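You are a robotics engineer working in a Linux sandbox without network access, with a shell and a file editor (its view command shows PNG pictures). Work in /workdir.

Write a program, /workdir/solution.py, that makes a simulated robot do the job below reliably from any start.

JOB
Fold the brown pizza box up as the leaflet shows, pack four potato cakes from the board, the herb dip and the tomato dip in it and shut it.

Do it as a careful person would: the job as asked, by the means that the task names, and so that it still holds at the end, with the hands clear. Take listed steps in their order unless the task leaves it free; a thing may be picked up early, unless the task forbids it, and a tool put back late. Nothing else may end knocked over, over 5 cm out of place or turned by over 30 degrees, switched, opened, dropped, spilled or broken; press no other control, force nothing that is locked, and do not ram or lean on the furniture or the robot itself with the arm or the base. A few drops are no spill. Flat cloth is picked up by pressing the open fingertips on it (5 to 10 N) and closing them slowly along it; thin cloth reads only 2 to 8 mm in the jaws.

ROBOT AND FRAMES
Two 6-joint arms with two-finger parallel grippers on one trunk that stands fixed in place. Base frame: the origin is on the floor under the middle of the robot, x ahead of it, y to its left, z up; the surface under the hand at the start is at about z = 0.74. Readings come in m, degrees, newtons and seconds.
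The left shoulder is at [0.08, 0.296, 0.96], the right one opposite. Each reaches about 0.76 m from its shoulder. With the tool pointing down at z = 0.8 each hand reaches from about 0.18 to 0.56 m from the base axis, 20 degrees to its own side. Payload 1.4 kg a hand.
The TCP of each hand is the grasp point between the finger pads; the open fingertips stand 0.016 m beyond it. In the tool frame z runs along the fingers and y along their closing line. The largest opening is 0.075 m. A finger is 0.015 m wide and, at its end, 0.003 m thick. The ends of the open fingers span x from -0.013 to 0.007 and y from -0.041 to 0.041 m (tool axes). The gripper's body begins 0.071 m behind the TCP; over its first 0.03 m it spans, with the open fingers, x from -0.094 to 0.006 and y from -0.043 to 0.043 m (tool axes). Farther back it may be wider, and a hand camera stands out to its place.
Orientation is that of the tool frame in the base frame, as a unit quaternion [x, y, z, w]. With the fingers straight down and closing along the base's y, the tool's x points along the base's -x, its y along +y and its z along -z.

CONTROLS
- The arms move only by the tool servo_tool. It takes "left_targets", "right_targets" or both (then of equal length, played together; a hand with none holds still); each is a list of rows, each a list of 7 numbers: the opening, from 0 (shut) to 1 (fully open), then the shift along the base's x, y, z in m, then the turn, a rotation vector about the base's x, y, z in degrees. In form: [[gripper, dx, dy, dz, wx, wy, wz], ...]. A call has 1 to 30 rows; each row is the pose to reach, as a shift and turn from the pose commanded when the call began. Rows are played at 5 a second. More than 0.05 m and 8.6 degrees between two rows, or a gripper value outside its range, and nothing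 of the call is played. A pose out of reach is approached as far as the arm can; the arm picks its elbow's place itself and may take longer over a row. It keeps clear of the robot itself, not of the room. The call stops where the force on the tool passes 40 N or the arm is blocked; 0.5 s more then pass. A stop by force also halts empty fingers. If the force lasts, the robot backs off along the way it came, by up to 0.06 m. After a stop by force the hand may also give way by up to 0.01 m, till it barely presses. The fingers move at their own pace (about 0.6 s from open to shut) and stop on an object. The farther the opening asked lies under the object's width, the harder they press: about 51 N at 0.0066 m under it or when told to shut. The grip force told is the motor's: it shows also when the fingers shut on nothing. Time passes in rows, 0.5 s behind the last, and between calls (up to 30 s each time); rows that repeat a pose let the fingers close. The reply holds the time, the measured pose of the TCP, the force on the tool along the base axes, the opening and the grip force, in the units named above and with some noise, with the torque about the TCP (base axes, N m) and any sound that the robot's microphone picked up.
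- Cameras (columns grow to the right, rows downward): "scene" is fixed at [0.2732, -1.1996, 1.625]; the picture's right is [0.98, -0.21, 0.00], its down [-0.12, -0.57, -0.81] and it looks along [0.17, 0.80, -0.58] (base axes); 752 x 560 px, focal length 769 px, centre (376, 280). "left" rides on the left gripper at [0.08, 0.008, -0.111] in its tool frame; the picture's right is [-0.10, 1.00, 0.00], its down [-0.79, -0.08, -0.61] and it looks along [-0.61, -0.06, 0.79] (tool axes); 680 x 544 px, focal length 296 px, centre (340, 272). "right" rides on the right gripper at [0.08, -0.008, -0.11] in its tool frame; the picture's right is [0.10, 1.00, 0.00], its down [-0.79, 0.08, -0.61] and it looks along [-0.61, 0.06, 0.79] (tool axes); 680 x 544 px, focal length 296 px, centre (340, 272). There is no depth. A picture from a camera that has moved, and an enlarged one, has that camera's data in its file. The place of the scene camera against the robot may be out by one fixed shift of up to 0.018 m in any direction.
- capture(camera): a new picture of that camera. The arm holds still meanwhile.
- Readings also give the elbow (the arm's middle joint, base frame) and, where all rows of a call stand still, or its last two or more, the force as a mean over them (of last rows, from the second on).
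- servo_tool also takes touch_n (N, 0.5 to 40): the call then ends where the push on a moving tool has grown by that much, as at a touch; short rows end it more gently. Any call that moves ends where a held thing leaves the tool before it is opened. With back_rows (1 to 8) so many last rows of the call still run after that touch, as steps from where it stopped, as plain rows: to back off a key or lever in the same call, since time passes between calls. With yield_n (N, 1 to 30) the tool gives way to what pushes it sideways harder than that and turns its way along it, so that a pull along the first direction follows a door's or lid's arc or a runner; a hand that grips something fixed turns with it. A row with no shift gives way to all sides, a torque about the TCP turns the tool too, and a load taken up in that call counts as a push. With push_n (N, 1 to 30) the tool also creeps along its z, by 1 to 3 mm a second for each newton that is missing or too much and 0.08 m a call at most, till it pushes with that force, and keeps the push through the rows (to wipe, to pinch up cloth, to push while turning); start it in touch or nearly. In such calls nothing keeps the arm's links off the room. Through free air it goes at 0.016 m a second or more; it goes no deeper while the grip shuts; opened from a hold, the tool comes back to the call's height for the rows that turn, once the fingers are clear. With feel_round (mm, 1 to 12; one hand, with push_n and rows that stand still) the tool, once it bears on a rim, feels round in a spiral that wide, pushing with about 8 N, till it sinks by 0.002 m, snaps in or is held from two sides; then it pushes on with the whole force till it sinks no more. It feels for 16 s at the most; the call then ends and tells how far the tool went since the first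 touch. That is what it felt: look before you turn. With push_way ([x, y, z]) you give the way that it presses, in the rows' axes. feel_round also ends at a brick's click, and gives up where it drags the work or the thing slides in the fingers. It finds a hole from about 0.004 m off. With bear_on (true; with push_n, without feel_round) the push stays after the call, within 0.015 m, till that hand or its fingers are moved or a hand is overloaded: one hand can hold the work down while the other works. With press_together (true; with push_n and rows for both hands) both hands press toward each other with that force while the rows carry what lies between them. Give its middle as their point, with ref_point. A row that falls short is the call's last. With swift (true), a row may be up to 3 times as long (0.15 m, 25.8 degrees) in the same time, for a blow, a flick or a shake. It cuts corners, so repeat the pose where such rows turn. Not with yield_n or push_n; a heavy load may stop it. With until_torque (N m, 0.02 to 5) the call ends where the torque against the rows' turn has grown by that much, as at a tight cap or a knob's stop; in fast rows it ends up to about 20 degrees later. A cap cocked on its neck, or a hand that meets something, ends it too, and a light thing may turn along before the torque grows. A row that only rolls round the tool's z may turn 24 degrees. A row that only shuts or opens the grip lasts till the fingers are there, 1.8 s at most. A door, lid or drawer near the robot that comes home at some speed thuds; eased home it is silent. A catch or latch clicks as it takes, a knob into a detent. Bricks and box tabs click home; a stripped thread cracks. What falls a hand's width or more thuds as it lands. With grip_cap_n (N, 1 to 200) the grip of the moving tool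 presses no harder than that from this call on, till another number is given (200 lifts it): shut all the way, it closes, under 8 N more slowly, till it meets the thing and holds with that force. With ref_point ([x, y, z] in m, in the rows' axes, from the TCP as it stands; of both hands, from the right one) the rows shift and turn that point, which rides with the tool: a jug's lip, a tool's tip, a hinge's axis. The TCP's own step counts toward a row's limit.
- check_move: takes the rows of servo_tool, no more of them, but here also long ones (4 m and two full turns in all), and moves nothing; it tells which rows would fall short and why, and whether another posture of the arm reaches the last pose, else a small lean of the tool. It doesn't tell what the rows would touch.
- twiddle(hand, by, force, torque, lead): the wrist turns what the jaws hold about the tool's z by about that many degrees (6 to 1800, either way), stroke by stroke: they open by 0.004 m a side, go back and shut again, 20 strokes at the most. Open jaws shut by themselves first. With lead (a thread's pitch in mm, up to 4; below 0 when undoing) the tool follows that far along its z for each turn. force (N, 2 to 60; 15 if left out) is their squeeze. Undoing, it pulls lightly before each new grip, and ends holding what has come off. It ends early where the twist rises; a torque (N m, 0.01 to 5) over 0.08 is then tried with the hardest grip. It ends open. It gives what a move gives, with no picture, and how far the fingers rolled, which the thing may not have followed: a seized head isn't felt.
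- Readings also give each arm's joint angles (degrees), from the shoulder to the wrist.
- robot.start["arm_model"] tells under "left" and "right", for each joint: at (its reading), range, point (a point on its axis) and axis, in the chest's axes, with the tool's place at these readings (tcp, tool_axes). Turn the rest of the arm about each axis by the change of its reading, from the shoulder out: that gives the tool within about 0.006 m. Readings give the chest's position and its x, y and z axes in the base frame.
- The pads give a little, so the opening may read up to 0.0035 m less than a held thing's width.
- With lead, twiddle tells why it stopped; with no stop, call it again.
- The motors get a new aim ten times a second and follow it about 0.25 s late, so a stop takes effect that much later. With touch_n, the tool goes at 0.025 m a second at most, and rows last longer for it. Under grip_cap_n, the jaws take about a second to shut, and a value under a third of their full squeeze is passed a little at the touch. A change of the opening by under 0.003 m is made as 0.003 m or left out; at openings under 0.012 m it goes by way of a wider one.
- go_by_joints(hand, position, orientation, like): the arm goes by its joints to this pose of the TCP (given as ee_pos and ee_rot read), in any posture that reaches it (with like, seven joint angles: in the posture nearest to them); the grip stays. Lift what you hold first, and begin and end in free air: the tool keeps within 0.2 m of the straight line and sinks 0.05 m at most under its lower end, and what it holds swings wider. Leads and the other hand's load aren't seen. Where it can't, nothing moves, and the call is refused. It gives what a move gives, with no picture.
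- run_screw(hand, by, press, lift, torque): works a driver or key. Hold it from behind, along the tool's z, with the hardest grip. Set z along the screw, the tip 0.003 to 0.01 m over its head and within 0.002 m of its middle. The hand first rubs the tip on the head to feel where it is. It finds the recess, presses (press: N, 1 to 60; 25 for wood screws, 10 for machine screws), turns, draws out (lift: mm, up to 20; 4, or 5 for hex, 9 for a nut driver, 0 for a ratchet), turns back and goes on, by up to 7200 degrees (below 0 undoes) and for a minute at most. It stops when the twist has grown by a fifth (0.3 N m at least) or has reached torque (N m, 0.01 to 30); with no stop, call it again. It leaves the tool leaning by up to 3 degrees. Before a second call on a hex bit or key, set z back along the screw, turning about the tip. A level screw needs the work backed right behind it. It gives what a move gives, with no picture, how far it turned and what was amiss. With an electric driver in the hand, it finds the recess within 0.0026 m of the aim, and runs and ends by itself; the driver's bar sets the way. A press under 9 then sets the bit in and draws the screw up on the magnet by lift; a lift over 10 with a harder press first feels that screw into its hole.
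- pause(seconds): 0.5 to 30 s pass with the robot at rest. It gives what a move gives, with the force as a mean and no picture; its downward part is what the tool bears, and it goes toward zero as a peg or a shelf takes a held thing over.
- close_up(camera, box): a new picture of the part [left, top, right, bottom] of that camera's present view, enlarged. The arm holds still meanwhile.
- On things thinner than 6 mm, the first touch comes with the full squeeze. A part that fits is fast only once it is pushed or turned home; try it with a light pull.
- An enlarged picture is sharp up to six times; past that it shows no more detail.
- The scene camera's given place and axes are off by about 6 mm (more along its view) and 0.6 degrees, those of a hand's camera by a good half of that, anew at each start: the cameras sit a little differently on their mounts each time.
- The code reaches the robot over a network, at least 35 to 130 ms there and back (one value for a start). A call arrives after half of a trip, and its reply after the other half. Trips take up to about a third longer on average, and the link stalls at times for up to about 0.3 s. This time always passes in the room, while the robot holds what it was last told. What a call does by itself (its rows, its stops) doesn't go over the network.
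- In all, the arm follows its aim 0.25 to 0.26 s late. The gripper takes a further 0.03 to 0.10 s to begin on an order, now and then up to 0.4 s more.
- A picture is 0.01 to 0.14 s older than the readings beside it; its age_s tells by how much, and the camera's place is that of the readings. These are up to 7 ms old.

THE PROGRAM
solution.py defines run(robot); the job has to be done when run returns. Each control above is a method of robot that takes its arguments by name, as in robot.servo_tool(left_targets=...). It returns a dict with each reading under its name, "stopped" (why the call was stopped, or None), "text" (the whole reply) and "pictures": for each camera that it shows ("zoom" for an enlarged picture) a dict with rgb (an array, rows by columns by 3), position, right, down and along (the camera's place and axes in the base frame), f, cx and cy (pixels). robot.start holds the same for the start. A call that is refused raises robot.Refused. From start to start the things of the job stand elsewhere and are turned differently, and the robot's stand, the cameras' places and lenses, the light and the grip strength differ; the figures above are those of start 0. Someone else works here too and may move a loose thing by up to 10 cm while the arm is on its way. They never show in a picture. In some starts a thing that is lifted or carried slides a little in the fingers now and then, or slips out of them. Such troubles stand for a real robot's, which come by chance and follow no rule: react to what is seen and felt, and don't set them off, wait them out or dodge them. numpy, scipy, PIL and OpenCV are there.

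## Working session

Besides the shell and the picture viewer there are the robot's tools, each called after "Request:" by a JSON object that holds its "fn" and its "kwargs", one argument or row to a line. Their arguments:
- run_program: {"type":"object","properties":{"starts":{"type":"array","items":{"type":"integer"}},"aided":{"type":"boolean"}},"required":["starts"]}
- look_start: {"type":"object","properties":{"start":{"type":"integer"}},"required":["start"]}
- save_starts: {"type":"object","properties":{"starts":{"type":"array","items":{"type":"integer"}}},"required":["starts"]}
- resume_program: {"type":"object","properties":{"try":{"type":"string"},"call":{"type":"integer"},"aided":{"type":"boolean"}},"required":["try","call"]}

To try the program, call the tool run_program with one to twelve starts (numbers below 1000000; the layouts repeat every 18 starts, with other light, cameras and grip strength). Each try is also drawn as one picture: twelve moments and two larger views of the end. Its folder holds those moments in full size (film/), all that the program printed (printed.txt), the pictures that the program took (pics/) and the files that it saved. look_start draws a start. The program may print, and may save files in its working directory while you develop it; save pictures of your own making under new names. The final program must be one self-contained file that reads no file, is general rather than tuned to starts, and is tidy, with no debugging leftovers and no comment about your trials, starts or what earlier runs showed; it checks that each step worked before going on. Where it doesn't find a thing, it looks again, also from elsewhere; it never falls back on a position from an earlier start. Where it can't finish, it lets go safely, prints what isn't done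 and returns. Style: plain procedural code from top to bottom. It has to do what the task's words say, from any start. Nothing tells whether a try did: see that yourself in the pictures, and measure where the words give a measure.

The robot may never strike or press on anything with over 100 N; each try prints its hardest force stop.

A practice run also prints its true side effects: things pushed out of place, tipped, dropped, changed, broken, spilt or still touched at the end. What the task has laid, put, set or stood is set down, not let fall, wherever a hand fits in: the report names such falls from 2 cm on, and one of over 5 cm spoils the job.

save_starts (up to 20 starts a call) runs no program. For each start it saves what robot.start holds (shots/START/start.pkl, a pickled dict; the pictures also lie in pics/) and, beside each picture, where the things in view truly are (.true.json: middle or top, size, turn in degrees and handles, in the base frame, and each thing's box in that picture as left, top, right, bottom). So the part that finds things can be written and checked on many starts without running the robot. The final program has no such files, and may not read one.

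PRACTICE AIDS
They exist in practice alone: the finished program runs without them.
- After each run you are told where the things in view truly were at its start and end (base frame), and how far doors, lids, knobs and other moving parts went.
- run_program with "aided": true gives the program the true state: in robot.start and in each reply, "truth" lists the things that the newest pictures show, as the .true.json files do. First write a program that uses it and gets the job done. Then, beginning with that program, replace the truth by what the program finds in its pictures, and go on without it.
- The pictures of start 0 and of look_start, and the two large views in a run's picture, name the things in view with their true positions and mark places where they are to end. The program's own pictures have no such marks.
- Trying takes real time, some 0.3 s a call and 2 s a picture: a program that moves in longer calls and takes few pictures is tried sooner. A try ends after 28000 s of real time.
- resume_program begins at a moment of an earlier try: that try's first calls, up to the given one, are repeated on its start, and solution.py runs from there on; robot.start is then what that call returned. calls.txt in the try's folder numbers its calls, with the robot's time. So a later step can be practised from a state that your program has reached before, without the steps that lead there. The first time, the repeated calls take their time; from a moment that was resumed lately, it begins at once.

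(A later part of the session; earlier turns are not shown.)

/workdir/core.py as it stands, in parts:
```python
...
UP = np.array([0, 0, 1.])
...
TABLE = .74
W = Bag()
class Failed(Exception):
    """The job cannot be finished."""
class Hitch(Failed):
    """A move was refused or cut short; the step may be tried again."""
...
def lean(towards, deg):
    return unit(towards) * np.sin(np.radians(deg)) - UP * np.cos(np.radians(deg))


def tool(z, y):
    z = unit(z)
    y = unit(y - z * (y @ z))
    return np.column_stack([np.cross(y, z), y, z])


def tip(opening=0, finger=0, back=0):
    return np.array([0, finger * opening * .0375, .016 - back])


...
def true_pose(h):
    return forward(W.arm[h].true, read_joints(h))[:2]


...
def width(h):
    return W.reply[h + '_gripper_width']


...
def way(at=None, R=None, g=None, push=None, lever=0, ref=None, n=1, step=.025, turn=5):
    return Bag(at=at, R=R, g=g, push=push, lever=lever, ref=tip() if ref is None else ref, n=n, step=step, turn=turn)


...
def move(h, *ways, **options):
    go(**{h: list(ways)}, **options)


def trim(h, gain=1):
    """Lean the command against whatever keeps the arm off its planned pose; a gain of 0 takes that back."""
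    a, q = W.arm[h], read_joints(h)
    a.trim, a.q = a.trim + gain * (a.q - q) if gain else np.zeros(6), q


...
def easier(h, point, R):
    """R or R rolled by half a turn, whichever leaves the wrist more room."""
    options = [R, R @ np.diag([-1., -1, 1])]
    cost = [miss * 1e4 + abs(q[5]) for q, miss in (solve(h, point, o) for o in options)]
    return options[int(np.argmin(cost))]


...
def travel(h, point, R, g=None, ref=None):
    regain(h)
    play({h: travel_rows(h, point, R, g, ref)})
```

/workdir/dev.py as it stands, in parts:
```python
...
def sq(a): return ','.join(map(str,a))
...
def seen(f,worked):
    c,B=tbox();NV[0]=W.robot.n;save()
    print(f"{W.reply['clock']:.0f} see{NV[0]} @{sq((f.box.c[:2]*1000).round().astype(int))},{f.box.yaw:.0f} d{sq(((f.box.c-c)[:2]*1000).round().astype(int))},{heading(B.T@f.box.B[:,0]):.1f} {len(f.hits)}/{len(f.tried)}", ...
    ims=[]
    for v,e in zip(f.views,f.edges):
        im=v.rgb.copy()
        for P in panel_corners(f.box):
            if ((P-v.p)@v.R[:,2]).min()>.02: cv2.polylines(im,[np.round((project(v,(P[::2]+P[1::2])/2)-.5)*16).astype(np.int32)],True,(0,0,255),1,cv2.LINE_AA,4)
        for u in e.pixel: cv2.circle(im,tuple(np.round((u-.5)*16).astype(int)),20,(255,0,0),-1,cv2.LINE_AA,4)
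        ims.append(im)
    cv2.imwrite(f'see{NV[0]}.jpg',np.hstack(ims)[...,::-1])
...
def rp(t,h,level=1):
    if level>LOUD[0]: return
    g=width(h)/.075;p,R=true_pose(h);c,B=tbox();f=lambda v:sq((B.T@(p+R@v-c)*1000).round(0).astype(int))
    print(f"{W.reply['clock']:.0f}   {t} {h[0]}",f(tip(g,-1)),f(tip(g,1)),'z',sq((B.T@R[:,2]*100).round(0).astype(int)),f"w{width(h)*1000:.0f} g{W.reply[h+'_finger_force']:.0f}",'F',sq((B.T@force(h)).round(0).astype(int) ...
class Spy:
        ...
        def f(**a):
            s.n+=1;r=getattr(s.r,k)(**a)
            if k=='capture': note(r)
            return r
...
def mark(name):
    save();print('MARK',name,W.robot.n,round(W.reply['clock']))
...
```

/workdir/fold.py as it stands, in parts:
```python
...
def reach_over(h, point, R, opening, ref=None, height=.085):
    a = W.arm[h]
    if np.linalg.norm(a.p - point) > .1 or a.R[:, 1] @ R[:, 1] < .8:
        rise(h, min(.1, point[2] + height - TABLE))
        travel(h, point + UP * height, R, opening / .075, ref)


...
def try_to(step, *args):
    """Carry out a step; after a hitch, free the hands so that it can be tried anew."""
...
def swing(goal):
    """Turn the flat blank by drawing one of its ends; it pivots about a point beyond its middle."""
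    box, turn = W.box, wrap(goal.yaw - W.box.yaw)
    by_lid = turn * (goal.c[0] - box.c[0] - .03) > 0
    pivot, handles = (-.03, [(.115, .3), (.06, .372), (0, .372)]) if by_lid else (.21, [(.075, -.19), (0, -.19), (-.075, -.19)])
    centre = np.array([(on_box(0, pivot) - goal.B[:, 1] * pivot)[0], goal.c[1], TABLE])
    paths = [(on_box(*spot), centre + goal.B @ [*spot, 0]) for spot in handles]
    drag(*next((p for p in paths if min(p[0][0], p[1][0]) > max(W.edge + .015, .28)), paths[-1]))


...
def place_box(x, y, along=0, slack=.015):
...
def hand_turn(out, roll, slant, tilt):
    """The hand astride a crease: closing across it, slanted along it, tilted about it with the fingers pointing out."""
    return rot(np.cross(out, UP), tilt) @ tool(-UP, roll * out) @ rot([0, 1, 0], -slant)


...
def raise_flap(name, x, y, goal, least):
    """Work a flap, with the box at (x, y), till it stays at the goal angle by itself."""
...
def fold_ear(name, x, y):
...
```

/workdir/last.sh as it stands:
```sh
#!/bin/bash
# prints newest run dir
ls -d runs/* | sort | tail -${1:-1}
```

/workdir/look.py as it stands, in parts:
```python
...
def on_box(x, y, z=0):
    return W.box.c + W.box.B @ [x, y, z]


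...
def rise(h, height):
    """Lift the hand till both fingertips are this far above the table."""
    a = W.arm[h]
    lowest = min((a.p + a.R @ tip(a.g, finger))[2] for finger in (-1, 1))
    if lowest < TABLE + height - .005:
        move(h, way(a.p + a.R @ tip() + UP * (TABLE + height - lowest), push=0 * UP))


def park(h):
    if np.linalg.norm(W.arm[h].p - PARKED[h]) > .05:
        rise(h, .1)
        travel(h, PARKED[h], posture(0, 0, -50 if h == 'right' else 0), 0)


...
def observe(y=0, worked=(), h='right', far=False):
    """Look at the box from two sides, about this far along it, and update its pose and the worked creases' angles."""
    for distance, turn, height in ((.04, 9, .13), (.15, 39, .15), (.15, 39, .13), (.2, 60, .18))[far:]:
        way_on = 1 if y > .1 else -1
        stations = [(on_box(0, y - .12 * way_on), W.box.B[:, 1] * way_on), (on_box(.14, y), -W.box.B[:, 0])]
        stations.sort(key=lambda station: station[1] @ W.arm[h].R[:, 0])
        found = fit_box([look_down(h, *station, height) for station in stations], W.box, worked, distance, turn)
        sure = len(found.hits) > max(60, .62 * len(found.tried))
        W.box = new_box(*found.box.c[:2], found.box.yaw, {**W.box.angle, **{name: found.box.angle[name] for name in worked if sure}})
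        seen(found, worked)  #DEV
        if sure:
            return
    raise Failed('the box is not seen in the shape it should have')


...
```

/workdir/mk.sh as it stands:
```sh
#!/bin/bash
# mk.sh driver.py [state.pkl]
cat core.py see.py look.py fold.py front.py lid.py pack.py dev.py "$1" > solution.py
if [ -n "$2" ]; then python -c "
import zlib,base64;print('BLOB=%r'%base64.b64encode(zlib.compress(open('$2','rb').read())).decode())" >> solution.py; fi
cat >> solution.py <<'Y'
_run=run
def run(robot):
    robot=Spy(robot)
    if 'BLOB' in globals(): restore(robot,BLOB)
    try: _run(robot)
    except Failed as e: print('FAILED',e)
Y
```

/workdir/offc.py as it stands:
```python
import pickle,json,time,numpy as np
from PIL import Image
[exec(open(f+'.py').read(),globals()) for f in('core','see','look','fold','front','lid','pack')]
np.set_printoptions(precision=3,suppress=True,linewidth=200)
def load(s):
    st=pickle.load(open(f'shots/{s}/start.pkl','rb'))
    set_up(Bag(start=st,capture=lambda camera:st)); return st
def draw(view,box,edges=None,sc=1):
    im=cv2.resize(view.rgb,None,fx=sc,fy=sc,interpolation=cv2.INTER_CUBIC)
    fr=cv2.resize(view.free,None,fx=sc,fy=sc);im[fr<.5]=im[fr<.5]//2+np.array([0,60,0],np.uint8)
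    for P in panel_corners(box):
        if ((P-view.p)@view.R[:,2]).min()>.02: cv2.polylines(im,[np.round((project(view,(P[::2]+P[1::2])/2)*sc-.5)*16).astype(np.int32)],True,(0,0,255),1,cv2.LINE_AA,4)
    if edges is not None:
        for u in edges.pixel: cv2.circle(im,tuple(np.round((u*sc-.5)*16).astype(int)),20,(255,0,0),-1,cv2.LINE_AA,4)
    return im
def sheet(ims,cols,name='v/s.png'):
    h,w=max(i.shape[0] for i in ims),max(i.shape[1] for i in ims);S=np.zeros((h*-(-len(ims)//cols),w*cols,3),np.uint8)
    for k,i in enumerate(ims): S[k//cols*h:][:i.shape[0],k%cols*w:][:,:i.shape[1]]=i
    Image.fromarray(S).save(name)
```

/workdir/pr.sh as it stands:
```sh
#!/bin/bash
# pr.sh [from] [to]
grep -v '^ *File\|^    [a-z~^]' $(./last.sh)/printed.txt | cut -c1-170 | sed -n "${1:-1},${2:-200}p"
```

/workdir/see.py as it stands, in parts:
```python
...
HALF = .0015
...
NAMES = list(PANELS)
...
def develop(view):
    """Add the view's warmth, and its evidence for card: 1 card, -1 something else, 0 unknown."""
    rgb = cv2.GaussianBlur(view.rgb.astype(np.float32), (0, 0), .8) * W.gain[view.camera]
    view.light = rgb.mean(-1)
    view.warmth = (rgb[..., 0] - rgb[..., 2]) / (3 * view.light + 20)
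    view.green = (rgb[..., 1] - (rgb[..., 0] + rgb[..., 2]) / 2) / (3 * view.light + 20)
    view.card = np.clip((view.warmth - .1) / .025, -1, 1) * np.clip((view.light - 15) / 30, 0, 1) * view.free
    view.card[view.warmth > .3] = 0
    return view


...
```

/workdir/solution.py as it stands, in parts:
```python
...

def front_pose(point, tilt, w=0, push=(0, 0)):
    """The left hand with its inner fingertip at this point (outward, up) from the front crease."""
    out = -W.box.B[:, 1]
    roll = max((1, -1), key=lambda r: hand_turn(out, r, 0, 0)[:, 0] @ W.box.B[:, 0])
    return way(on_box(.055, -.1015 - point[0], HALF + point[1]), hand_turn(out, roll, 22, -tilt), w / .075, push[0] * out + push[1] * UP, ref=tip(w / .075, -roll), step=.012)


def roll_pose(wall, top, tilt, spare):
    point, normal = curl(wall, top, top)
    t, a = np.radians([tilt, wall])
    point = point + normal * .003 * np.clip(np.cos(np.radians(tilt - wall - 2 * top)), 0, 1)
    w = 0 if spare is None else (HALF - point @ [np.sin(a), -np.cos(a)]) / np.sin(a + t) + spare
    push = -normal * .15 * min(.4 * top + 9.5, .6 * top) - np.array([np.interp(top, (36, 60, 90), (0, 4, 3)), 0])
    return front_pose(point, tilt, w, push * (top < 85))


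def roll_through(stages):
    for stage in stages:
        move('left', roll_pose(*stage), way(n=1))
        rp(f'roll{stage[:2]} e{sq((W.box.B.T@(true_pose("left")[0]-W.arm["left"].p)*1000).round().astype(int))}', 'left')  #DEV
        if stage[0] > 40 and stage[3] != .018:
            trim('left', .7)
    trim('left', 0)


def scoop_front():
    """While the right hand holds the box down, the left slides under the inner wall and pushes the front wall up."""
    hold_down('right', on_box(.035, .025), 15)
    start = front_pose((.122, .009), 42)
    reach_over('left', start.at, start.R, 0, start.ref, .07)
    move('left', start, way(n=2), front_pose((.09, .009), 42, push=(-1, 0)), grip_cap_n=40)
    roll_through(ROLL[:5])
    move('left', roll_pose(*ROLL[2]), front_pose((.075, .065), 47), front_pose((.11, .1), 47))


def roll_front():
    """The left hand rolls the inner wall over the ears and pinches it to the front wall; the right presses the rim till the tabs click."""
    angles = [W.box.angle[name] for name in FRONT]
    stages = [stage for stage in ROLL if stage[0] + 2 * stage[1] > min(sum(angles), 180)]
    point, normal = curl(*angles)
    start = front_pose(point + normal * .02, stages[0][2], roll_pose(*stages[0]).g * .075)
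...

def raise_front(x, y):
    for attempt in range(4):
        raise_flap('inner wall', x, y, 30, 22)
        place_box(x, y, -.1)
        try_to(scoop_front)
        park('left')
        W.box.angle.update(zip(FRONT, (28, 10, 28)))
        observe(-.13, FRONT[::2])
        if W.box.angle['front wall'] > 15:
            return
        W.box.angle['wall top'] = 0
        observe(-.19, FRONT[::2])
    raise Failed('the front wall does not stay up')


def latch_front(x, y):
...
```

```bash
cd /workdir && cp front.py old/front_c7.py && cat > front.py <<'E'


# ---------------------------------------------------------------- the front wall

FRONT = ['front wall', 'wall top', 'inner wall']
# Stages of the roll: the front wall's angle, the inner wall's angle to it, the hand's tilt, and the jaws' spare width across both.
ROLL = [(8, 72, 45, -.05), (20, 76, 45, -.04), (30, 78, 45, -.015), (40, 80, 45, .008), (50, 82, 45, .018), (62, 85, 45, .016), (74, 90, 45, .008),
        (82, 100, 44, .001), (85, 115, 38, 0), (87, 130, 28, 0), (88, 150, 14, 0), (90, 180, 0, 0)]


def hold_down(h, spot, press):
    R = easier(h, spot, hand_turn(W.box.B[:, 1] * (1 if h == 'left' else -1), 1, 0, 22))
    reach_over(h, spot, R, .002, height=.1)
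    move(h, way(spot + UP * .015, R, 0), way(n=1), way(spot + UP * .003, n=2), way(push=-press * UP, n=4))


def roll_pose(wall, curl, tilt, spare, off=0, press=0):
    """The left hand with its inner fingertip on the inner wall, or so far off it, and the outer one behind the front wall."""
    a, t = np.radians([wall, wall + np.interp(curl, (0, 125, 180), (0, 22, 60)), wall + curl]), np.radians(tilt)
    out = -W.box.B[:, 1]
    plane, normal = np.column_stack([out, UP]), np.array([np.sin(a[2]), -np.cos(a[2])])
    point = np.array([np.cos(a), np.sin(a)]) @ [.051, .0069, .032] + normal * (HALF + .003 * np.clip(np.cos(t - a[2]), 0, 1))
    w = max(0, (HALF - point @ [np.sin(a[0]), -np.cos(a[0])]) / np.sin(a[0] + t) + spare)
    roll = max((1, -1), key=lambda r: hand_turn(out, r, 0, 0)[:, 0] @ W.box.B[:, 0])
    push = -press * (plane @ normal + out * np.interp(curl, (85, 125, 180), (0, 1, 1)))
    return way(on_box(.055, -.1015, HALF) + plane @ (point + off * normal), hand_turn(out, roll, 22, -tilt), w / .075, push, ref=tip(w / .075, -roll), step=.012)


def roll_front():
    """The left hand raises the front wall, rolls the inner wall over the ears and pinches the two; the right holds the box, then presses the rim."""
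    wall, curl = W.box.angle['front wall'], min(100, W.box.angle['wall top'] + W.box.angle['inner wall'])
    stages = [(w, max(c, curl + 22) if w > wall + 15 else curl + 12, *rest) for w, c, *rest in ROLL if w > min(wall, 70)]
    start = roll_pose(wall, curl, *stages[0][2:], off=.012)
    start.at[2] = max(start.at[2], TABLE + .025)
    start.at -= W.box.B[:, 1] * .012
    hold_down('right', on_box(.035, .025), 15)
    reach_over('left', start.at, start.R, start.g * .075, start.ref, .07)
    move('left', start, way(n=2), grip_cap_n=40)
    for stage in stages:
        move('left', roll_pose(*stage, press=np.clip((stage[1] - curl) / 11, 0, 4)), way(n=1))
        rp(f'roll{stage[:2]} e{sq((W.box.B.T@(true_pose("left")[0]-W.arm["left"].p)*1000).round().astype(int))}', 'left')  #DEV
        if 15 < stage[0] < 86:
            trim('left', .6)
    trim('left', 0)
    move('left', way(g=0, push=0 * UP, n=12), grip_cap_n=14)
    rp('pinch', 'left')  #DEV
    if width('left') > .023:
        raise Hitch('the inner wall is caught')
    press_rim(-.07)


def press_rim(x):
    h, spot, inward = 'right', on_box(x, -.0945, .058), W.box.B[:, 1]
    R = max((tool(lean(-inward, 15), roll * W.box.B[:, 0]) for roll in (1, -1)), key=lambda R: R[:, 0] @ inward)
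    move(h, way(push=0 * UP, n=3), way(W.arm[h].p + UP * .07))
    travel(h, spot + inward * .05 + UP * .03, R, 0)
    move(h, way(spot + UP * .015), way(n=2), way(spot, n=2), way(push=-5 * UP, n=2))
    clicks = W.clicks
    for press in (12, 18, 24, 29, 34):
        move(h, way(push=-press * UP, n=2), way(n=2))
        rp(f'press{press}', h)  #DEV
        if W.clicks > clicks:
            break
    move(h, way(push=0 * UP, n=3), way(spot + UP * .02), way(spot + inward * .05 + UP * .05))


def clear_hands():
    move('left', way(g=1, push=0 * UP, n=6))
    park('left')
    rise('right', .1)


def latch_front(x, y):
    for attempt in range(4):
        place_box(x, y, -.1, .01)
        clicks = W.clicks
        try_to(roll_front)
        clear_hands()
        W.box.angle.update(zip(FRONT, (90, 90, 90) if W.clicks > clicks else (50, 25, 70)))
        observe(-.1, FRONT[:1] if W.clicks > clicks else FRONT)
        if W.box.angle['front wall'] > 82 and W.box.angle['inner wall'] > 80:
            W.box.angle.update({name: 89 for name in NAMES[1:10]})
            return
        if attempt == 0: raise Failed('dev stop')  #DEV
    raise Failed('the front wall does not click home')
E
sed -i 's/\[(.075, -.19), (0, -.19), (-.075, -.19)\]/[(.075, -.13), (0, -.13), (-.075, -.13)]/' fold.py
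cat > e2.py <<'E'
def run(robot):
    LOUD[0]=0;HIDE.extend([])
    food=min(f.at[1] for f in W.food);y=min(-.28,food-.305);near=max(.405,W.edge+.1)
    raise_flap('inner wall',near,y,36,30);mark('inner');HIDE.extend(['wall top','inner'])
    raise_flap('near side',near,y,80.5,74)
    raise_flap('far side',.385,y,80.5,74)
    for name in('far front ear','far back ear'): fold_ear(name,.385,y)
    for name in('near front ear','near back ear'): fold_ear(name,near,y)
    mark('ears');HIDE[:]=['back ear'];LOUD[0]=1
    latch_front(max(.39,W.edge+.065),min(-.22,food-.26));mark('latched')
E
ls runs/074_start0/*.pkl; ./mk.sh e2.py runs/074_start0/st205.pkl
```

```text
runs/074_start0/st143.pkl
runs/074_start0/st159.pkl
runs/074_start0/st175.pkl
runs/074_start0/st191.pkl
runs/074_start0/st205.pkl
runs/074_start0/st219.pkl
runs/074_start0/st233.pkl
runs/074_start0/st247.pkl
runs/074_start0/st261.pkl
runs/074_start0/st275.pkl
runs/074_start0/st289.pkl
runs/074_start0/st303.pkl
runs/074_start0/st317.pkl
runs/074_start0/st331.pkl
runs/074_start0/st345.pkl
```

Request:
{"fn": "resume_program", "kwargs": {
  "try": "074_start0",
  "call": 205,
  "aided": true
}}

```text
start 0: the program ran to its end; ended at 799 s after 378 calls; force stops 1, the hardest at 40 N; side effects: none; picture: runs/079_start0/film.png
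truly, at the start (base frame, m): brown pizza box middle [0.413, -0.176, 0.741], turned -142.0 degrees; potato cake middle [0.521, 0.133, 0.758], turned -109.0 degrees; brown pizza box inside top [0.414, -0.177, 0.743], turned -142.0 degrees; potato cake middle [0.547, 0.215, 0.758], turned -39.0 degrees; potato cake middle [0.464, 0.244, 0.758], turned 101.0 degrees; potato cake middle [0.439, 0.162, 0.758], turned 31.0 degrees; herb dip middle [0.353, 0.19, 0.761], turned 71.0 degrees; tomato dip middle [0.381, 0.272, 0.761], turned 71.0 degrees; brown pizza box front wall middle [0.335, -0.076, 0.741], turned to -0.0 degrees (shut 90.0, open 0.0); brown pizza box wall top middle [0.317, -0.053, 0.741], turned to -0.0 degrees (shut 90.0, open 0.0); brown pizza box inner wall middle [0.299, -0.031, 0.741], turned to 0.0 degrees (shut 90.0, open 0.0); brown pizza box right front ear middle [0.239, -0.151, 0.741], turned to -0.0 degrees (shut 90.0, open 0.0); board middle [0.45, 0.202, 0.744], turned 71.0 degrees; brown pizza box right side middle [0.317, -0.251, 0.741], turned to 0.0 degrees (shut 90.0, open 0.0); brown pizza box left front ear middle [0.43, 0.0, 0.741], turned to -0.0 degrees (shut 90.0, open 0.0); brown pizza box left side middle [0.509, -0.1, 0.741], turned to 0.0 degrees (shut 90.0, open 0.0)
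truly, at the end (base frame, m): brown pizza box middle [0.389, -0.23, 0.741], turned -180.0 degrees; potato cake middle [0.521, 0.133, 0.758], turned -109.0 degrees; brown pizza box inside top [0.389, -0.232, 0.743], turned -180.0 degrees; potato cake middle [0.547, 0.215, 0.758], turned -39.0 degrees; potato cake middle [0.464, 0.244, 0.758], turned 101.0 degrees; potato cake middle [0.439, 0.162, 0.758], turned 31.0 degrees; herb dip middle [0.353, 0.19, 0.761], turned 71.0 degrees; tomato dip middle [0.381, 0.272, 0.761], turned 71.0 degrees; brown pizza box inner wall middle [0.388, -0.101, 0.806], turned to 65.2 degrees (shut 90.0, open 0.0); brown pizza box wall top middle [0.388, -0.092, 0.781], turned to 5.3 degrees (shut 90.0, open 0.0); brown pizza box front wall middle [0.388, -0.111, 0.76], turned to 46.5 degrees (shut 90.0, open 0.0); brown pizza box right front ear middle [0.317, -0.132, 0.771], turned to 89.3 degrees (shut 90.0, open 0.0); brown pizza box right side middle [0.289, -0.231, 0.767], turned to 82.0 degrees (shut 90.0, open 0.0); brown pizza box left front ear middle [0.509, -0.102, 0.746], turned to 0.3 degrees (shut 90.0, open 0.0); brown pizza box left side middle [0.511, -0.23, 0.745], turned to 8.7 degrees (shut 90.0, open 0.0); brown pizza box right back ear middle [0.318, -0.33, 0.771], turned to 89.1 degrees (shut 90.0, open 0.0)
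truly, parts that move: brown pizza box front wall turns from 90 (shut) to 0 (open) degrees: -0 at the start, -1 to 83.1 on the way, 46.5 at the end; brown pizza box wall top turns from 90 (shut) to 0 (open) degrees: -0 at the start, -3 to 20.3 on the way, 5.3 at the end; brown pizza box inner wall turns from 90 (shut) to 0 (open) degrees: 0 at the start, 0 to 115.8 on the way, 65.2 at the end; brown pizza box right front ear turns from 90 (shut) to 0 (open) degrees: -0 at the start, -9 to 164.9 on the way, 89.3 at the end; brown pizza box right side turns from 90 (shut) to 0 (open) degrees: 0 at the start, 0 to 139 on the way, 82 at the end; brown pizza box left front ear turns from 90 (shut) to 0 (open) degrees: -0 at the start, -0 to 0.4 on the way, 0.3 at the end; brown pizza box left side turns from 90 (shut) to 0 (open) degrees: 0 at the start, 0 to 8.7 on the way, 8.7 at the end; brown pizza box back wall turns from 90 (shut) to 0 (open) degrees: 0 at the start, -0.1 to 0.4 on the way, 0.1 at the end
): the arm was blocked (hand on something outside); the commanded pose is now the measured one']
HITCH lift_stroke stopped in row 20 (right hand): the arm was blocked (hand on something outside); the commanded pose is now the measured one
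589 see426 @379,-281,181 d1,0,-0.4 279/445 fs=120 | ls=9 rs=81
616 see442 @379,-282,181 d1,-2,-0.2 233/347 ffe=84 | ls=9 rs=81
640 see458 @380,-279,181 d2,2,-0.5 381/496 fbe=82 | ls=9 rs=81
662 see474 @399,-281,181 d1,0,-0.2 275/426 | ls=9 rs=82
688 see490 @400,-282,179 d0,-1,-0.2 214/326 nfe=92 | ls=9 rfe=89 rs=82
716 see508 @402,-280,181 d0,0,-0.2 366/470 nbe=82 | ls=9 rbe=89 rfe=89 rs=82
MARK ears 508 716
739 see524 @386,-222,181 d1,0,-0.6 202/342 | iw=29 ls=9 rfe=89 rs=82 wt=5
745 see530 @386,-223,181 d0,-1,-0.6 220/350 | iw=29 ls=9 rfe=89 rs=82 wt=5
762   roll(8, np.float64(48.4414560027844)) e-3,0,2 l 49,-180,36 49,-180,36 z -38,66,-65 w0 g39 F 0,-3,-4 fw=7 iw=41 ls=9 rfe=89 rs=82 wt=11
764   roll(20, 76) e-3,-1,0 l 50,-156,55 50,-156,55 z -38,66,-65 w0 g39 F 1,-5,-4 fw=22 iw=57 ls=9 rfe=89 rs=82 wt=17
765   roll(30, 78) e-3,3,4 l 50,-141,67 50,-154,53 z -38,67,-64 w20 g0 F -1,-4,-3 fw=28 iw=66 ls=9 rfe=89 rs=82 wt=20
766   roll(40, 80) e-1,1,3 l 52,-130,72 51,-160,41 z -37,66,-65 w43 g0 F 2,-6,5 fw=35 iw=68 ls=9 rfe=89 rs=82 wt=19
767   roll(50, 82) e-1,-3,-3 l 52,-120,69 52,-158,32 z -36,65,-67 w52 g0 F 1,-7,5 fw=37 iw=78 ls=9 rfe=89 rs=82 wt=20
768   roll(62, 85) e1,-7,-8 l 54,-108,63 55,-146,27 z -37,64,-68 w52 g0 F 2,-7,4 fw=40 iw=94 ls=9 rfe=89 rs=82 wt=20
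769   roll(74, 90) e3,-7,-7 l 56,-92,59 56,-127,26 z -36,64,-68 w49 g0 F 2,-6,4 fw=48 iw=100 ls=9 rfe=102 rs=83 wt=19
770   roll(82, 100) e2,-8,-5 l 56,-84,53 56,-117,23 z -36,63,-69 w46 g4 F 3,-11,7 fw=61 iw=103 ls=9 rfe=120 rs=91 wt=18
772   roll(85, 115) e1,-6,2 l 57,-81,52 58,-115,26 z -36,57,-74 w42 g24 F 4,-18,12 fw=64 iw=109 ls=9 rfe=122 rs=92 wt=10
774   roll(87, 130) e0,-2,9 l 57,-79,52 57,-115,32 z -36,45,-82 w41 g34 F 6,-19,12 fw=66 iw=114 ls=9 rfe=124 rs=92 wt=4
775   roll(88, 150) e-1,7,16 l 56,-72,51 57,-112,39 z -37,26,-89 w42 g39 F 5,-18,10 fw=76 iw=116 ls=9 rfe=131 rs=92 wt=-3
777   roll(90, 180) e-1,17,25 l 56,-65,51 56,-109,47 z -36,8,-93 w44 g49 F 5,-19,8 fw=82 iw=108 ls=9 rfe=136 rs=92
780   pinch l 55,-65,51 56,-110,48 z -38,6,-92 w45 g14 F 1,-2,9 fw=83 iw=104 ls=9 rfe=136 rs=92 wt=4
HITCH roll_front the inner wall is caught
799 see583 @388,-229,181 d1,2,0.3 227/344 fw=48 wt=15 iw=56 | fw=46 iw=65 ls=9 rfe=89 rs=82 wt=5
FAILED dev stop
```

```bash
cd /workdir && ./pr.sh 1 24
```

```text
309 see222 @404,-296,181 d0,-1,-0.2 170/200 iw=36 | iw=31 wt=4
MARK inner 222 309
327 see236 @405,-285,181 d0,0,-0.1 322/343 | 
350 see252 @408,-286,181 d1,-1,-0.4 320/339 ns=13 | rs=14
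358 EXTRA ['stopped in row 15 (right hand): the force on the tool passed its limit at 40 N (the readings are from after the stop); the commanded pose is now the measured 
HITCH lift_stroke stopped in row 15 (right hand): the force on the tool passed its limit at 40 N (the readings are from after the stop); the commanded pose is now the m
368 see267 @408,-286,181 d1,-2,-0.5 262/339 ns=12 | rs=14
382 see281 @408,-285,181 d1,-1,-0.3 326/339 | rs=14
405 see297 @414,-286,181 d1,-1,0.1 293/333 ns=25 | rs=26
430 see313 @421,-286,180 d1,0,-0.3 299/330 ns=35 | rs=35
444 see327 @407,-282,181 d1,0,0.1 324/329 | rs=34
468 see343 @410,-283,180 d1,0,-0.5 288/317 ns=67 | rs=66
496 see363 @426,-284,179 d1,-1,-0.3 357/404 ns=78 | rs=79
515 see377 @398,-282,181 d-1,-1,-0.6 315/380 | rs=79
543 see395 @419,-282,180 d1,-1,0.1 372/391 ns=82 | rs=82
562 see409 @382,-281,181 d1,0,-0.6 344/399 | rs=82
577 EXTRA ['stopped in row 20 (right hand): the arm was blocked (hand on something outside); the commanded pose is now the measured one']
HITCH lift_stroke stopped in row 20 (right hand): the arm was blocked (hand on something outside); the commanded pose is now the measured one
589 see426 @379,-281,181 d1,0,-0.4 279/445 fs=120 | ls=9 rs=81
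616 see442 @379,-282,181 d1,-2,-0.2 233/347 ffe=84 | ls=9 rs=81
640 see458 @380,-279,181 d2,2,-0.5 381/496 fbe=82 | ls=9 rs=81
662 see474 @399,-281,181 d1,0,-0.2 275/426 | ls=9 rs=82
688 see490 @400,-282,179 d0,-1,-0.2 214/326 nfe=92 | ls=9 rfe=89 rs=82
716 see508 @402,-280,181 d0,0,-0.2 366/470 nbe=82 | ls=9 rbe=89 rfe=89 rs=82
```

View /workdir/runs/079_start0/see426.jpg

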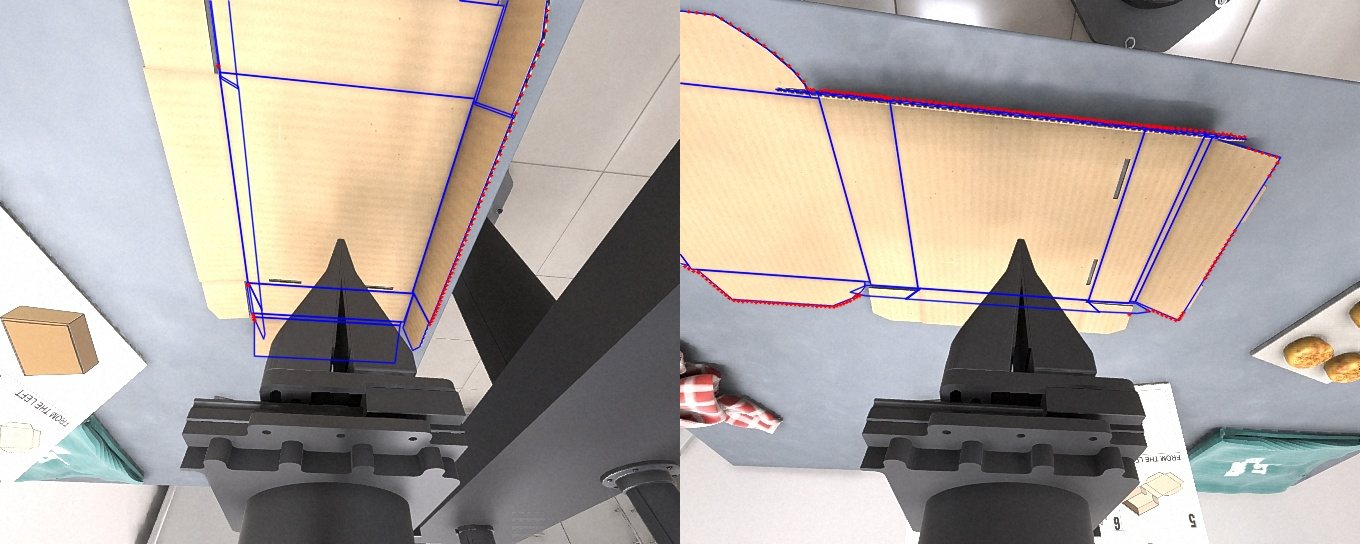

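```bash
cd /workdir && ls runs/079_start0/pics | head -8; ls runs/079_start0/pics | wc -l; sed -n 1,3p runs/079_start0/calls.txt; grep -n "^ *\(25[5-9]\|26[0-2]\|41[0-9]\|42[0-6]\)\b" runs/079_start0/calls.txt | cut -c1-150; cat t4.py | head -30
```

```text
241_right.json
241_right.png
256_right.json
256_right.png
259_right.json
259_right.png
271_right.json
271_right.png
90
1 0.1 s check_move
2 1.9 s servo_tool
3 1.9 s check_move
255:255 354.0 s check_move
256:256 357.6 s servo_tool
257:257 357.6 s check_move
258:258 359.0 s servo_tool
259:259 359.1 s check_move
260:260 360.6 s servo_tool
261:261 361.4 s go_by_joints
262:262 361.5 s check_move
410:410 562.3 s check_move
411:411 566.5 s servo_tool
412:412 566.5 s check_move
413:413 571.3 s servo_tool
414:414 571.4 s check_move
415:415 576.9 s servo_tool
416:416 577.0 s check_move
417:417 578.3 s servo_tool
418:418 578.4 s check_move
419:419 580.2 s servo_tool
420:420 581.0 s go_by_joints
421:421 581.0 s check_move
422:422 584.6 s servo_tool
423:423 584.7 s capture
424:424 584.8 s check_move
425:425 588.8 s servo_tool
426:426 588.8 s capture
exec(open('offc.py').read())
import glob,sys
def loadviews(d):
    views,TR,st=pickle.load(open(d+'/views.pkl','rb'));set_up(Bag(start=st,capture=lambda camera:st))
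    fr={h:take_view(h).free for h in HANDS}
    for v in views:
        v.free=fr[v.camera]
        if hasattr(v,'slip'): v.q=v.q-.08*v.slip
    for h in HANDS: W.gain[h]=table_colour([v for v in views if v.camera==h])
    for v in views: develop(v)
    b=TR['brown pizza box'];return views,new_box(*b['centre'][:2],b['yaw']%360),TR,st
def mosaic(views):
    S=np.array([[from_above(v,v.rgb[...,k]*W.gain[v.camera][k]) for k in range(3)] for v in views]);M=np.array([from_above(v,v.free)>.99 for v in views])
    S[~np.repeat(M[:,None],3,1)]=np.nan
    return np.nan_to_num(np.nanmedian(S,0)).transpose(1,2,0).clip(0,255).astype(np.uint8)[::-1,::-1]
if __name__=='__main__':
  ims=[]
  for d in sys.argv[1:]:
    views,box,TR,st=loadviews(d);t=time.time()
    b=calibrate(views,search(views,new_box(.47,-.2,180),.2,np.arange(-75,76,5)));print((b.c-box.c)*1000,b.yaw-box.yaw,time.time()-t)
    ims.append(cv2.resize(mosaic(views),None,fx=2,fy=2))
  sheet(ims,2)
```

```bash
cd /workdir && ls runs/079_start0/pics | tr '\n' ' ' | cut -c1-700; cat > t14.py <<'E'
exec(open('offc.py').read())
d=pickle.load(open('runs/079_start0/st426.pkl','rb'))[0];vars(W).update(d);print(W.gain)
im=cv2.imread('runs/079_start0/see426.jpg')[...,::-1]
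v=develop(Bag(rgb=im,camera='right',free=np.ones(im.shape[:2],np.float32)))
for u in((190,130),(200,250),(350,150),(950,315),(950,200),(80,130),(750,230)): print(u,im[u[1],u[0]],v.warmth[u[1],u[0]].round(3),v.card[u[1],u[0]].round(2))
E
python t14.py
```

```text
241_right.json 241_right.png 256_right.json 256_right.png 259_right.json 259_right.png 271_right.json 271_right.png 274_right.json 274_right.png 288_right.json 288_right.png 291_right.json 291_right.png 304_right.json 304_right.png 307_right.json 307_right.png 319_right.json 319_right.png 322_right.json 322_right.png 336_right.json 336_right.png 339_right.json 339_right.png 353_right.json 353_right.png 356_right.json 356_right.png 368_right.json 368_right.png 371_right.json 371_right.png 385_right.json 385_right.png 388_right.json 388_right.png 406_right.json 406_right.png 409_right.json 409_right.png 420_right.json 420_right.png 424_right.json 424_right.png 439_right.json 439_right.png 443_
{'left': array([1.033, 1.006, 0.963], dtype=float32), 'right': array([1.041, 1.011, 0.952], dtype=float32), 'scene': array([1.035, 1.   , 0.967], dtype=float32)}
(190, 130) [254 255 209] 0.089 -0.43
(200, 250) [254 255 211] 0.086 -0.58
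(350, 150) [252 217 175] 0.144 1.0
(950, 315) [253 242 197] 0.106 0.23
(950, 200) [251 217 172] 0.146 1.0
(80, 130) [216 222 236] 0.0 -1.0
(750, 230) [255 229 186] 0.126 1.0
```

```bash
cd /workdir && python - <<'E'
import re
s=open('see.py').read()
s=s.replace('''    rgb = cv2.GaussianBlur(view.rgb.astype(np.float32), (0, 0), .8) * W.gain[view.camera]
''','''    rgb = view.rgb.astype(np.float32)
    rgb[..., 0] = np.maximum(rgb[..., 0], (rgb[..., 0] > 247) * (1.8 * rgb[..., 1] - .8 * rgb[..., 2]))  # red burns out first on bright card
    rgb = cv2.GaussianBlur(rgb, (0, 0), .8) * W.gain[view.camera]
''')
open('see.py','w').write(s)
s=open('look.py').read()
s=s.replace('''        sure = len(found.hits) > max(60, .62 * len(found.tried))
''','''        sure = len(found.hits) > max(60, .62 * len(found.tried))
        sure &= all(sum(found.hits == i) + 4 >= .35 * sum(found.tried == i) for i in map(NAMES.index, worked))
''')
open('look.py','w').write(s)
s=open('dev.py').read()
s=s.replace('''    ims=[]
    for v,e in zip(f.views''','''    ims=[]
    pickle.dump(([dict(camera=v.camera,rgb=cv2.imencode('.png',v.rgb)[1],free=np.packbits(v.free>.5),p=v.p,R=v.R,f=v.f,centre=v.centre) for v in f.views],f.box,W.gain,c,B,W.last_truth),open(f'vw{NV[0]}.pkl','wb'))
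    for v,e in zip(f.views''')
open('dev.py','w').write(s)
s=open('front.py').read()
a=s.index('ROLL = [');b=s.index('\n\n\ndef hold_down')
s=s[:a]+'''ROLL = [(8, 40, 45, -.05), (20, 54, 45, -.05), (32, 55, 45, -.04), (45, 56, 45, -.012), (58, 57, 45, .016), (70, 60, 45, .014), (79, 68, 45, .006),
        (83, 86, 45, 0), (85, 104, 42, 0), (87, 122, 33, 0), (88, 145, 17, 0), (90, 180, 0, 0)]'''+s[b:]
s=s.replace("(w, max(c, curl + 22) if w > wall + 15 else curl + 12, *rest)","(w, round(max(c, curl + (25 if w > wall + 15 else 12))), *rest)")
s=s.replace("[.051, .0069, .032]","[.051, .0069, .03]").replace("(stage[1] - curl) / 11, 0, 4)","(stage[1] - curl) / 8, 0, 4)")
open('front.py','w').write(s)
E
sed -i "s/raise_flap('inner wall',near,y,36,30);mark('inner');//; s/    raise_flap('near side',near,y,80.5,74)/    W.box.angle['far side']=9/" e2.py; cat e2.py; df -h /workdir | tail -1; ./mk.sh e2.py runs/079_start0/st409.pkl; grep -n "^409\|^42[0-6]" runs/079_start0/calls.txt | head -3
```

```text
def run(robot):
    LOUD[0]=0;HIDE.extend([])
    food=min(f.at[1] for f in W.food);y=min(-.28,food-.305);near=max(.405,W.edge+.1)
    HIDE.extend(['wall top','inner'])
    W.box.angle['far side']=9
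    raise_flap('far side',.385,y,80.5,74)
    for name in('far front ear','far back ear'): fold_ear(name,.385,y)
    for name in('near front ear','near back ear'): fold_ear(name,near,y)
    mark('ears');HIDE[:]=['back ear'];LOUD[0]=1
    latch_front(max(.39,W.edge+.065),min(-.22,food-.26));mark('latched')
/dev/vda        252G  2.7G   79G   4% /
409:409 562.0 s capture
420:420 581.0 s go_by_joints
421:421 581.0 s check_move
```

Request:
{"fn": "resume_program", "kwargs": {
  "try": "079_start0",
  "call": 409,
  "aided": true
}}

```text
start 0: the program ran to its end; ended at 1075 s after 368 calls; force stops 1, the hardest at 40 N; side effects: none; picture: runs/080_start0/film.png
truly, at the start (base frame, m): brown pizza box middle [0.413, -0.176, 0.741], turned -142.0 degrees; potato cake middle [0.521, 0.133, 0.758], turned -109.0 degrees; brown pizza box inside top [0.414, -0.177, 0.743], turned -142.0 degrees; potato cake middle [0.547, 0.215, 0.758], turned -39.0 degrees; potato cake middle [0.464, 0.244, 0.758], turned 101.0 degrees; potato cake middle [0.439, 0.162, 0.758], turned 31.0 degrees; herb dip middle [0.353, 0.19, 0.761], turned 71.0 degrees; tomato dip middle [0.381, 0.272, 0.761], turned 71.0 degrees; brown pizza box front wall middle [0.335, -0.076, 0.741], turned to -0.0 degrees (shut 90.0, open 0.0); brown pizza box wall top middle [0.317, -0.053, 0.741], turned to -0.0 degrees (shut 90.0, open 0.0); brown pizza box inner wall middle [0.299, -0.031, 0.741], turned to 0.0 degrees (shut 90.0, open 0.0); brown pizza box right front ear middle [0.239, -0.151, 0.741], turned to -0.0 degrees (shut 90.0, open 0.0); board middle [0.45, 0.202, 0.744], turned 71.0 degrees; brown pizza box right side middle [0.317, -0.251, 0.741], turned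 to 0.0 degrees (shut 90.0, open 0.0); brown pizza box left front ear middle [0.43, 0.0, 0.741], turned to -0.0 degrees (shut 90.0, open 0.0); brown pizza box left side middle [0.509, -0.1, 0.741], turned to 0.0 degrees (shut 90.0, open 0.0)
truly, at the end (base frame, m): brown pizza box middle [0.378, -0.261, 0.741], turned 178.0 degrees; potato cake middle [0.521, 0.133, 0.758], turned -109.0 degrees; brown pizza box inside top [0.378, -0.263, 0.743], turned 178.0 degrees; potato cake middle [0.547, 0.215, 0.758], turned -39.0 degrees; potato cake middle [0.464, 0.244, 0.758], turned 101.0 degrees; potato cake middle [0.439, 0.162, 0.758], turned 31.0 degrees; herb dip middle [0.353, 0.19, 0.761], turned 71.0 degrees; tomato dip middle [0.381, 0.272, 0.761], turned 71.0 degrees; brown pizza box inner wall middle [0.382, -0.151, 0.819], turned to 36.5 degrees (shut 90.0, open 0.0); brown pizza box wall top middle [0.383, -0.141, 0.793], turned to 8.1 degrees (shut 90.0, open 0.0); brown pizza box right front ear middle [0.302, -0.161, 0.777], turned to 91.5 degrees (shut 90.0, open 0.0); brown pizza box front wall middle [0.382, -0.151, 0.766], turned to 69.9 degrees (shut 90.0, open 0.0); brown pizza box left front ear middle [0.462, -0.168, 0.777], turned to 93.2 degrees (shut 90.0, open 0.0); brown pizza box right side middle [0.271, -0.257, 0.765], turned to 65.5 degrees (shut 90.0, open 0.0); brown pizza box left side middle [0.485, -0.265, 0.765], turned to 65.3 degrees (shut 90.0, open 0.0); brown pizza box right back ear middle [0.294, -0.357, 0.777], turned to 89.1 degrees (shut 90.0, open 0.0)
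truly, parts that move: brown pizza box front wall turns from 90 (shut) to 0 (open) degrees: -0 at the start, -1 to 119.1 on the way, 69.9 at the end; brown pizza box wall top turns from 90 (shut) to 0 (open) degrees: -0 at the start, -0 to 21 on the way, 8.1 at the end; brown pizza box inner wall turns from 90 (shut) to 0 (open) degrees: 0 at the start, 0 to 71.5 on the way, 36.5 at the end; brown pizza box right front ear turns from 90 (shut) to 0 (open) degrees: -0 at the start, -9 to 165.2 on the way, 91.5 at the end; brown pizza box right side turns from 90 (shut) to 0 (open) degrees: 0 at the start, 0 to 139 on the way, 65.5 at the end; brown pizza box left front ear turns from 90 (shut) to 0 (open) degrees: -0 at the start, -1.2 to 157.1 on the way, 93.2 at the end; brown pizza box left side turns from 90 (shut) to 0 (open) degrees: 0 at the start, 0 to 133.1 on the way, 65.3 at the end; brown pizza box back wall turns from 90 (shut) to 0 (open) degrees: 0 at the start, -0.1 to 0.4 on the way, 0.1 at the end
1,-282,181 d1,-1,-0.8 371/400 | lbe=87 lfe=86 ls=82 rs=82
960 see678 @405,-283,179 d1,-1,0.2 280/299 nfe=91 | lbe=87 lfe=86 ls=82 rfe=90 rs=82
989 see696 @407,-283,180 d1,0,-0.3 425/428 nbe=84 | lbe=87 lfe=86 ls=82 rbe=90 rfe=89 rs=82
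MARK ears 696 989
1012 see712 @386,-220,181 d1,1,-0.3 280/317 | iw=29 lfe=86 ls=82 rfe=89 rs=82 wt=5
1026   roll(8, 48) e-3,1,2 l 50,-179,35 50,-179,35 z -38,66,-64 w0 g40 F -1,-4,-4 fw=7 iw=41 rfe=89 rs=82 wt=11
1028   roll(20, 61) e-3,2,3 l 50,-162,55 50,-162,55 z -38,67,-64 w0 g40 F -1,-3,-4 fw=22 iw=48 rfe=89 rs=82 wt=14
1029   roll(32, 61) e-1,0,0 l 52,-153,64 52,-153,64 z -38,66,-65 w0 g40 F -1,-4,-5 fw=28 iw=52 rfe=89 rs=82 wt=16
1030   roll(45, 61) e-1,2,5 l 52,-134,78 52,-145,67 z -38,67,-64 w16 g0 F 0,-5,0 fw=32 iw=64 rfe=89 rs=82 wt=19
1031   roll(58, 61) e2,2,1 l 56,-118,80 56,-149,48 z -36,66,-66 w45 g0 F 2,-6,4 fw=43 iw=67 rfe=89 rs=82 wt=19
1032   roll(70, 61) e2,-8,-3 l 55,-111,76 55,-143,45 z -36,65,-68 w45 g0 F 4,-13,10 fw=44 iw=72 rfe=89 rs=82 wt=21
1034   roll(79, 68) e0,13,13 l 55,-77,90 54,-104,59 z -37,69,-62 w41 g0 F 3,-7,10 fw=91 iw=37 rfe=93 rs=82 wt=10
1035   roll(83, 86) e1,13,20 l 55,-67,88 54,-94,57 z -36,71,-61 w41 g0 F 5,-8,14 fw=102 iw=37 rfe=149 rs=74 wt=12
1036   roll(85, 104) e1,15,26 l 56,-62,84 54,-90,54 z -35,69,-63 w41 g0 F 7,-13,19 fw=106 iw=37 rfe=154 rs=69 wt=16
1037   roll(87, 122) e1,19,26 l 55,-58,73 54,-85,52 z -37,57,-73 w34 g0 F 7,-11,21 fw=110 iw=37 rfe=155 rs=63 wt=20
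1039   roll(88, 145) e-2,22,24 l 52,-59,61 51,-82,52 z -40,34,-85 w24 g0 F 5,-5,15 fw=115 iw=37 rfe=156 rs=56 wt=14
1041   roll(90, 180) e-2,24,26 l 51,-71,52 50,-80,52 z -43,8,-90 w9 g0 F 6,-4,12 fw=117 iw=46 rfe=157 rs=52 wt=16
1044   pinch l 49,-74,53 49,-74,53 z -41,9,-91 w0 g39 F 1,2,10 fw=118 iw=44 rfe=157 rs=51 wt=15
1053   press12 r -53,-94,28 -53,-94,28 z 7,-24,-97 w0 g40 F 0,0,2 fw=119 iw=43 lfe=157 ls=49 rfe=158 rs=50 wt=14
1054   press18 r -43,-99,16 -43,-99,16 z 10,-24,-96 w0 g39 F 1,-3,4 fw=119 iw=43 lfe=157 ls=49 rfe=157 rs=49 wt=14
1056   press24 r -30,-106,1 -30,-106,1 z 16,-22,-96 w0 g40 F 0,-4,4 fw=118 iw=43 lfe=155 ls=49 rfe=155 rs=49 wt=13
1057   press29 r -30,-105,0 -30,-105,0 z 16,-22,-96 w0 g39 F -1,-3,10 fw=118 iw=43 lfe=155 ls=49 rfe=155 rs=49 wt=13
1059   press34 r -29,-105,0 -29,-105,0 z 16,-22,-96 w0 g39 F -3,-4,14 fw=118 iw=43 lfe=155 ls=49 rfe=155 rs=49 wt=13
1075 see777 @375,-257,178 d-2,4,-0.3 204/297 fw=72 wt=17 iw=30 | fw=70 iw=36 lfe=93 ls=65 rfe=92 rs=66 wt=8
FAILED dev stop
```

```bash
cd /workdir && python - <<'E'
s=open('front.py').read()
a=s.index('# Stages of the roll');b=s.index('def hold_down')
s=s[:a]+'''# Stages of the roll: the front wall's angle, the inner wall's angle to it, the hand's tilt, and the jaws' spare width across both.
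ROLL = [(60, 42, 48, .03), (71, 57, 48, .02), (77, 75, 48, .008), (81, 91, 47, 0), (84, 106, 43, 0), (86, 122, 34, 0), (88, 145, 17, 0), (90, 180, 0, 0)]


'''+s[b:]
a=s.index('def roll_pose');b=s.index("    trim('left', 0)\n")
s=s[:a]+'''def front_pose(point, tilt, w=0, push=(0, 0)):
    """The left hand with its inner fingertip at this point (outward, up) from the front crease."""
    out = -W.box.B[:, 1]
    roll = max((1, -1), key=lambda r: hand_turn(out, r, 0, 0)[:, 0] @ W.box.B[:, 0])
    return way(on_box(.055, -.1015 - point[0], HALF + point[1]), hand_turn(out, roll, 22, -tilt), w / .075, push[0] * out + push[1] * UP, ref=tip(w / .075, -roll), step=.012)


def along_and_off(angle):
    """Directions (outward, up) along a panel that is raised so far, and away from its outer face."""
    a = np.radians(angle)
    return np.array([np.cos(a), np.sin(a)]), np.array([np.sin(a), -np.cos(a)])


def scoop_front():
    """While the right hand holds the box down, the left slides under the inner wall and stands the front wall up."""
    def pose(angle, press):
        along, off = along_and_off(angle)
        return front_pose(.042 * along + .004 * off, 45, push=-press * off)

    along, off = along_and_off(W.box.angle['front wall'])
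    start = front_pose(.122 * along + .009 * UP[1:], 42) if W.box.angle['front wall'] < 12 else front_pose((.12, .02), 42)
    hold_down('right', on_box(.035, .025), 15)
    reach_over('left', start.at, start.R, 0, start.ref, .08)
    move('left', start, way(n=2), front_pose((.085, .012), 42, push=(-1, 1)), front_pose((.058, .02), 44, push=(-2, 3)), grip_cap_n=40)
    for angle in (42, 58, 72, 81, 86):
        move('left', pose(angle, 4.5), way(n=1))
        rp(f'scoop{angle} e{sq((W.box.B.T@(true_pose("left")[0]-W.arm["left"].p)*1000).round().astype(int))}', 'left')  #DEV
        trim('left', .6)
    trim('left', 0)
    move('left', pose(65, 1), pose(45, 0), front_pose((.06, .035), 45), front_pose((.085, .06), 45), front_pose((.1, .11), 45))


def roll_pose(wall, curl, tilt, spare, gap=0, press=0):
    """The left hand with its inner fingertip on the inner wall, or a gap off it, and the outer one behind the front wall."""
    (front, behind), (top, _), (inner, off) = map(along_and_off, wall + np.array([0, np.interp(curl, (0, 125, 180), (0, 22, 60)), curl]))
    point = .051 * front + .0069 * top + .035 * inner + off * (HALF + .003 * max(0, np.cos(np.radians(tilt - wall - curl))))
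    w = min(.068, (HALF - point @ behind) / np.sin(np.radians(wall + tilt)) + spare)
    return front_pose(point + gap * off, tilt, w, -press * (off + behind * np.interp(curl, (75, 120), (0, 1.3))))


def roll_front():
    """The left hand rolls the inner wall over the ears and pinches it to the front wall; the right holds the box, then presses the rim."""
    wall, curl = W.box.angle['front wall'], min(100, W.box.angle['wall top'] + W.box.angle['inner wall'])
    stages = [stage for stage in ROLL if stage[1] > curl + 5]
    start = roll_pose(wall, curl, 48, .04, .018)
    hold_down('right', on_box(.035, .025), 15)
    reach_over('left', start.at, start.R, start.g * .075, start.ref, .06)
    move('left', start, way(n=2), grip_cap_n=40)
    for stage in stages:
        move('left', roll_pose(*stage, press=np.clip((stage[1] - curl) / 9, 0, 4)), way(n=1))
        rp(f'roll{stage[:2]} e{sq((W.box.B.T@(true_pose("left")[0]-W.arm["left"].p)*1000).round().astype(int))}', 'left')  #DEV
        if stage[1] < 110:
            trim('left', .6)
'''+s[b:]
s=s.replace("if width('left') > .023:","if not .005 < width('left') < .023:")
s=s.replace('def latch_front','''def raise_front(x, y):
    for attempt in range(4):
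        if W.box.angle['front wall'] < 12:
            raise_flap('inner wall', x, y, 20, 15)
        place_box(x, y, -.1)
        try_to(scoop_front)
        park('left')
        W.box.angle['front wall'] = 45
        observe(-.13, FRONT[::2])
        if W.box.angle['front wall'] > 38:
            return
    raise Failed('the front wall does not stay up')


def latch_front''')
open('front.py','w').write(s)
E
cat > e4.py <<'E'
def run(robot):
    LOUD[0]=1;HIDE.extend(['back ear'])
    food=min(f.at[1] for f in W.food);y=min(-.28,food-.305);x=max(.39,W.edge+.065)
    raise_front(x,y);mark('up')
    latch_front(x,min(-.2,food-.22));mark('latched')
E
./mk.sh e4.py runs/080_start0/st696.pkl; ./pr.sh 1 16
```

```text
588 see425 @368,-283,182 d0,-1,0.2 331/393 fs=13 | ls=10 rs=81
607 see439 @379,-281,181 d1,0,-0.7 362/391 | ls=10 rs=82
633 see455 @360,-284,182 d1,0,-0.2 267/320 fs=29 | ls=30 rs=81
652 see469 @380,-282,181 d1,0,-0.7 359/390 | ls=30 rs=82
679 see485 @362,-284,181 d1,0,-0.0 280/320 fs=43 | ls=46 rs=81
698 see499 @380,-280,181 d1,-1,-0.7 359/389 | ls=46 rs=82
714 EXTRA ['stopped in row 30 (right hand): the arm was blocked (hand on something outside); the commanded pose is now the measured one']
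HITCH fold_over stopped in row 30 (right hand): the arm was blocked (hand on something outside); the commanded pose is now the measured one
725 see518 @347,-284,182 d2,-1,-0.3 263/295 fs=64 | ls=64 rs=81
744 see532 @379,-280,181 d1,-1,-0.5 363/386 | ls=63 rs=82
761 EXTRA ['stopped in row 30 (right hand): the arm was blocked (hand on something outside); the commanded pose is now the measured one']
HITCH fold_over stopped in row 30 (right hand): the arm was blocked (hand on something outside); the commanded pose is now the measured one
772 see551 @349,-282,182 d2,0,0.2 249/288 fs=78 | ls=76 rs=81
791 see565 @381,-279,181 d1,-1,-0.5 364/389 | ls=76 rs=82
808 EXTRA ['stopped in row 30 (right hand): the arm was blocked (hand on something outside); the commanded pose is now the measured one']
HITCH fold_over stopped in row 30 (right hand): the arm was blocked (hand on something outside); the commanded pose is now the measured one
```

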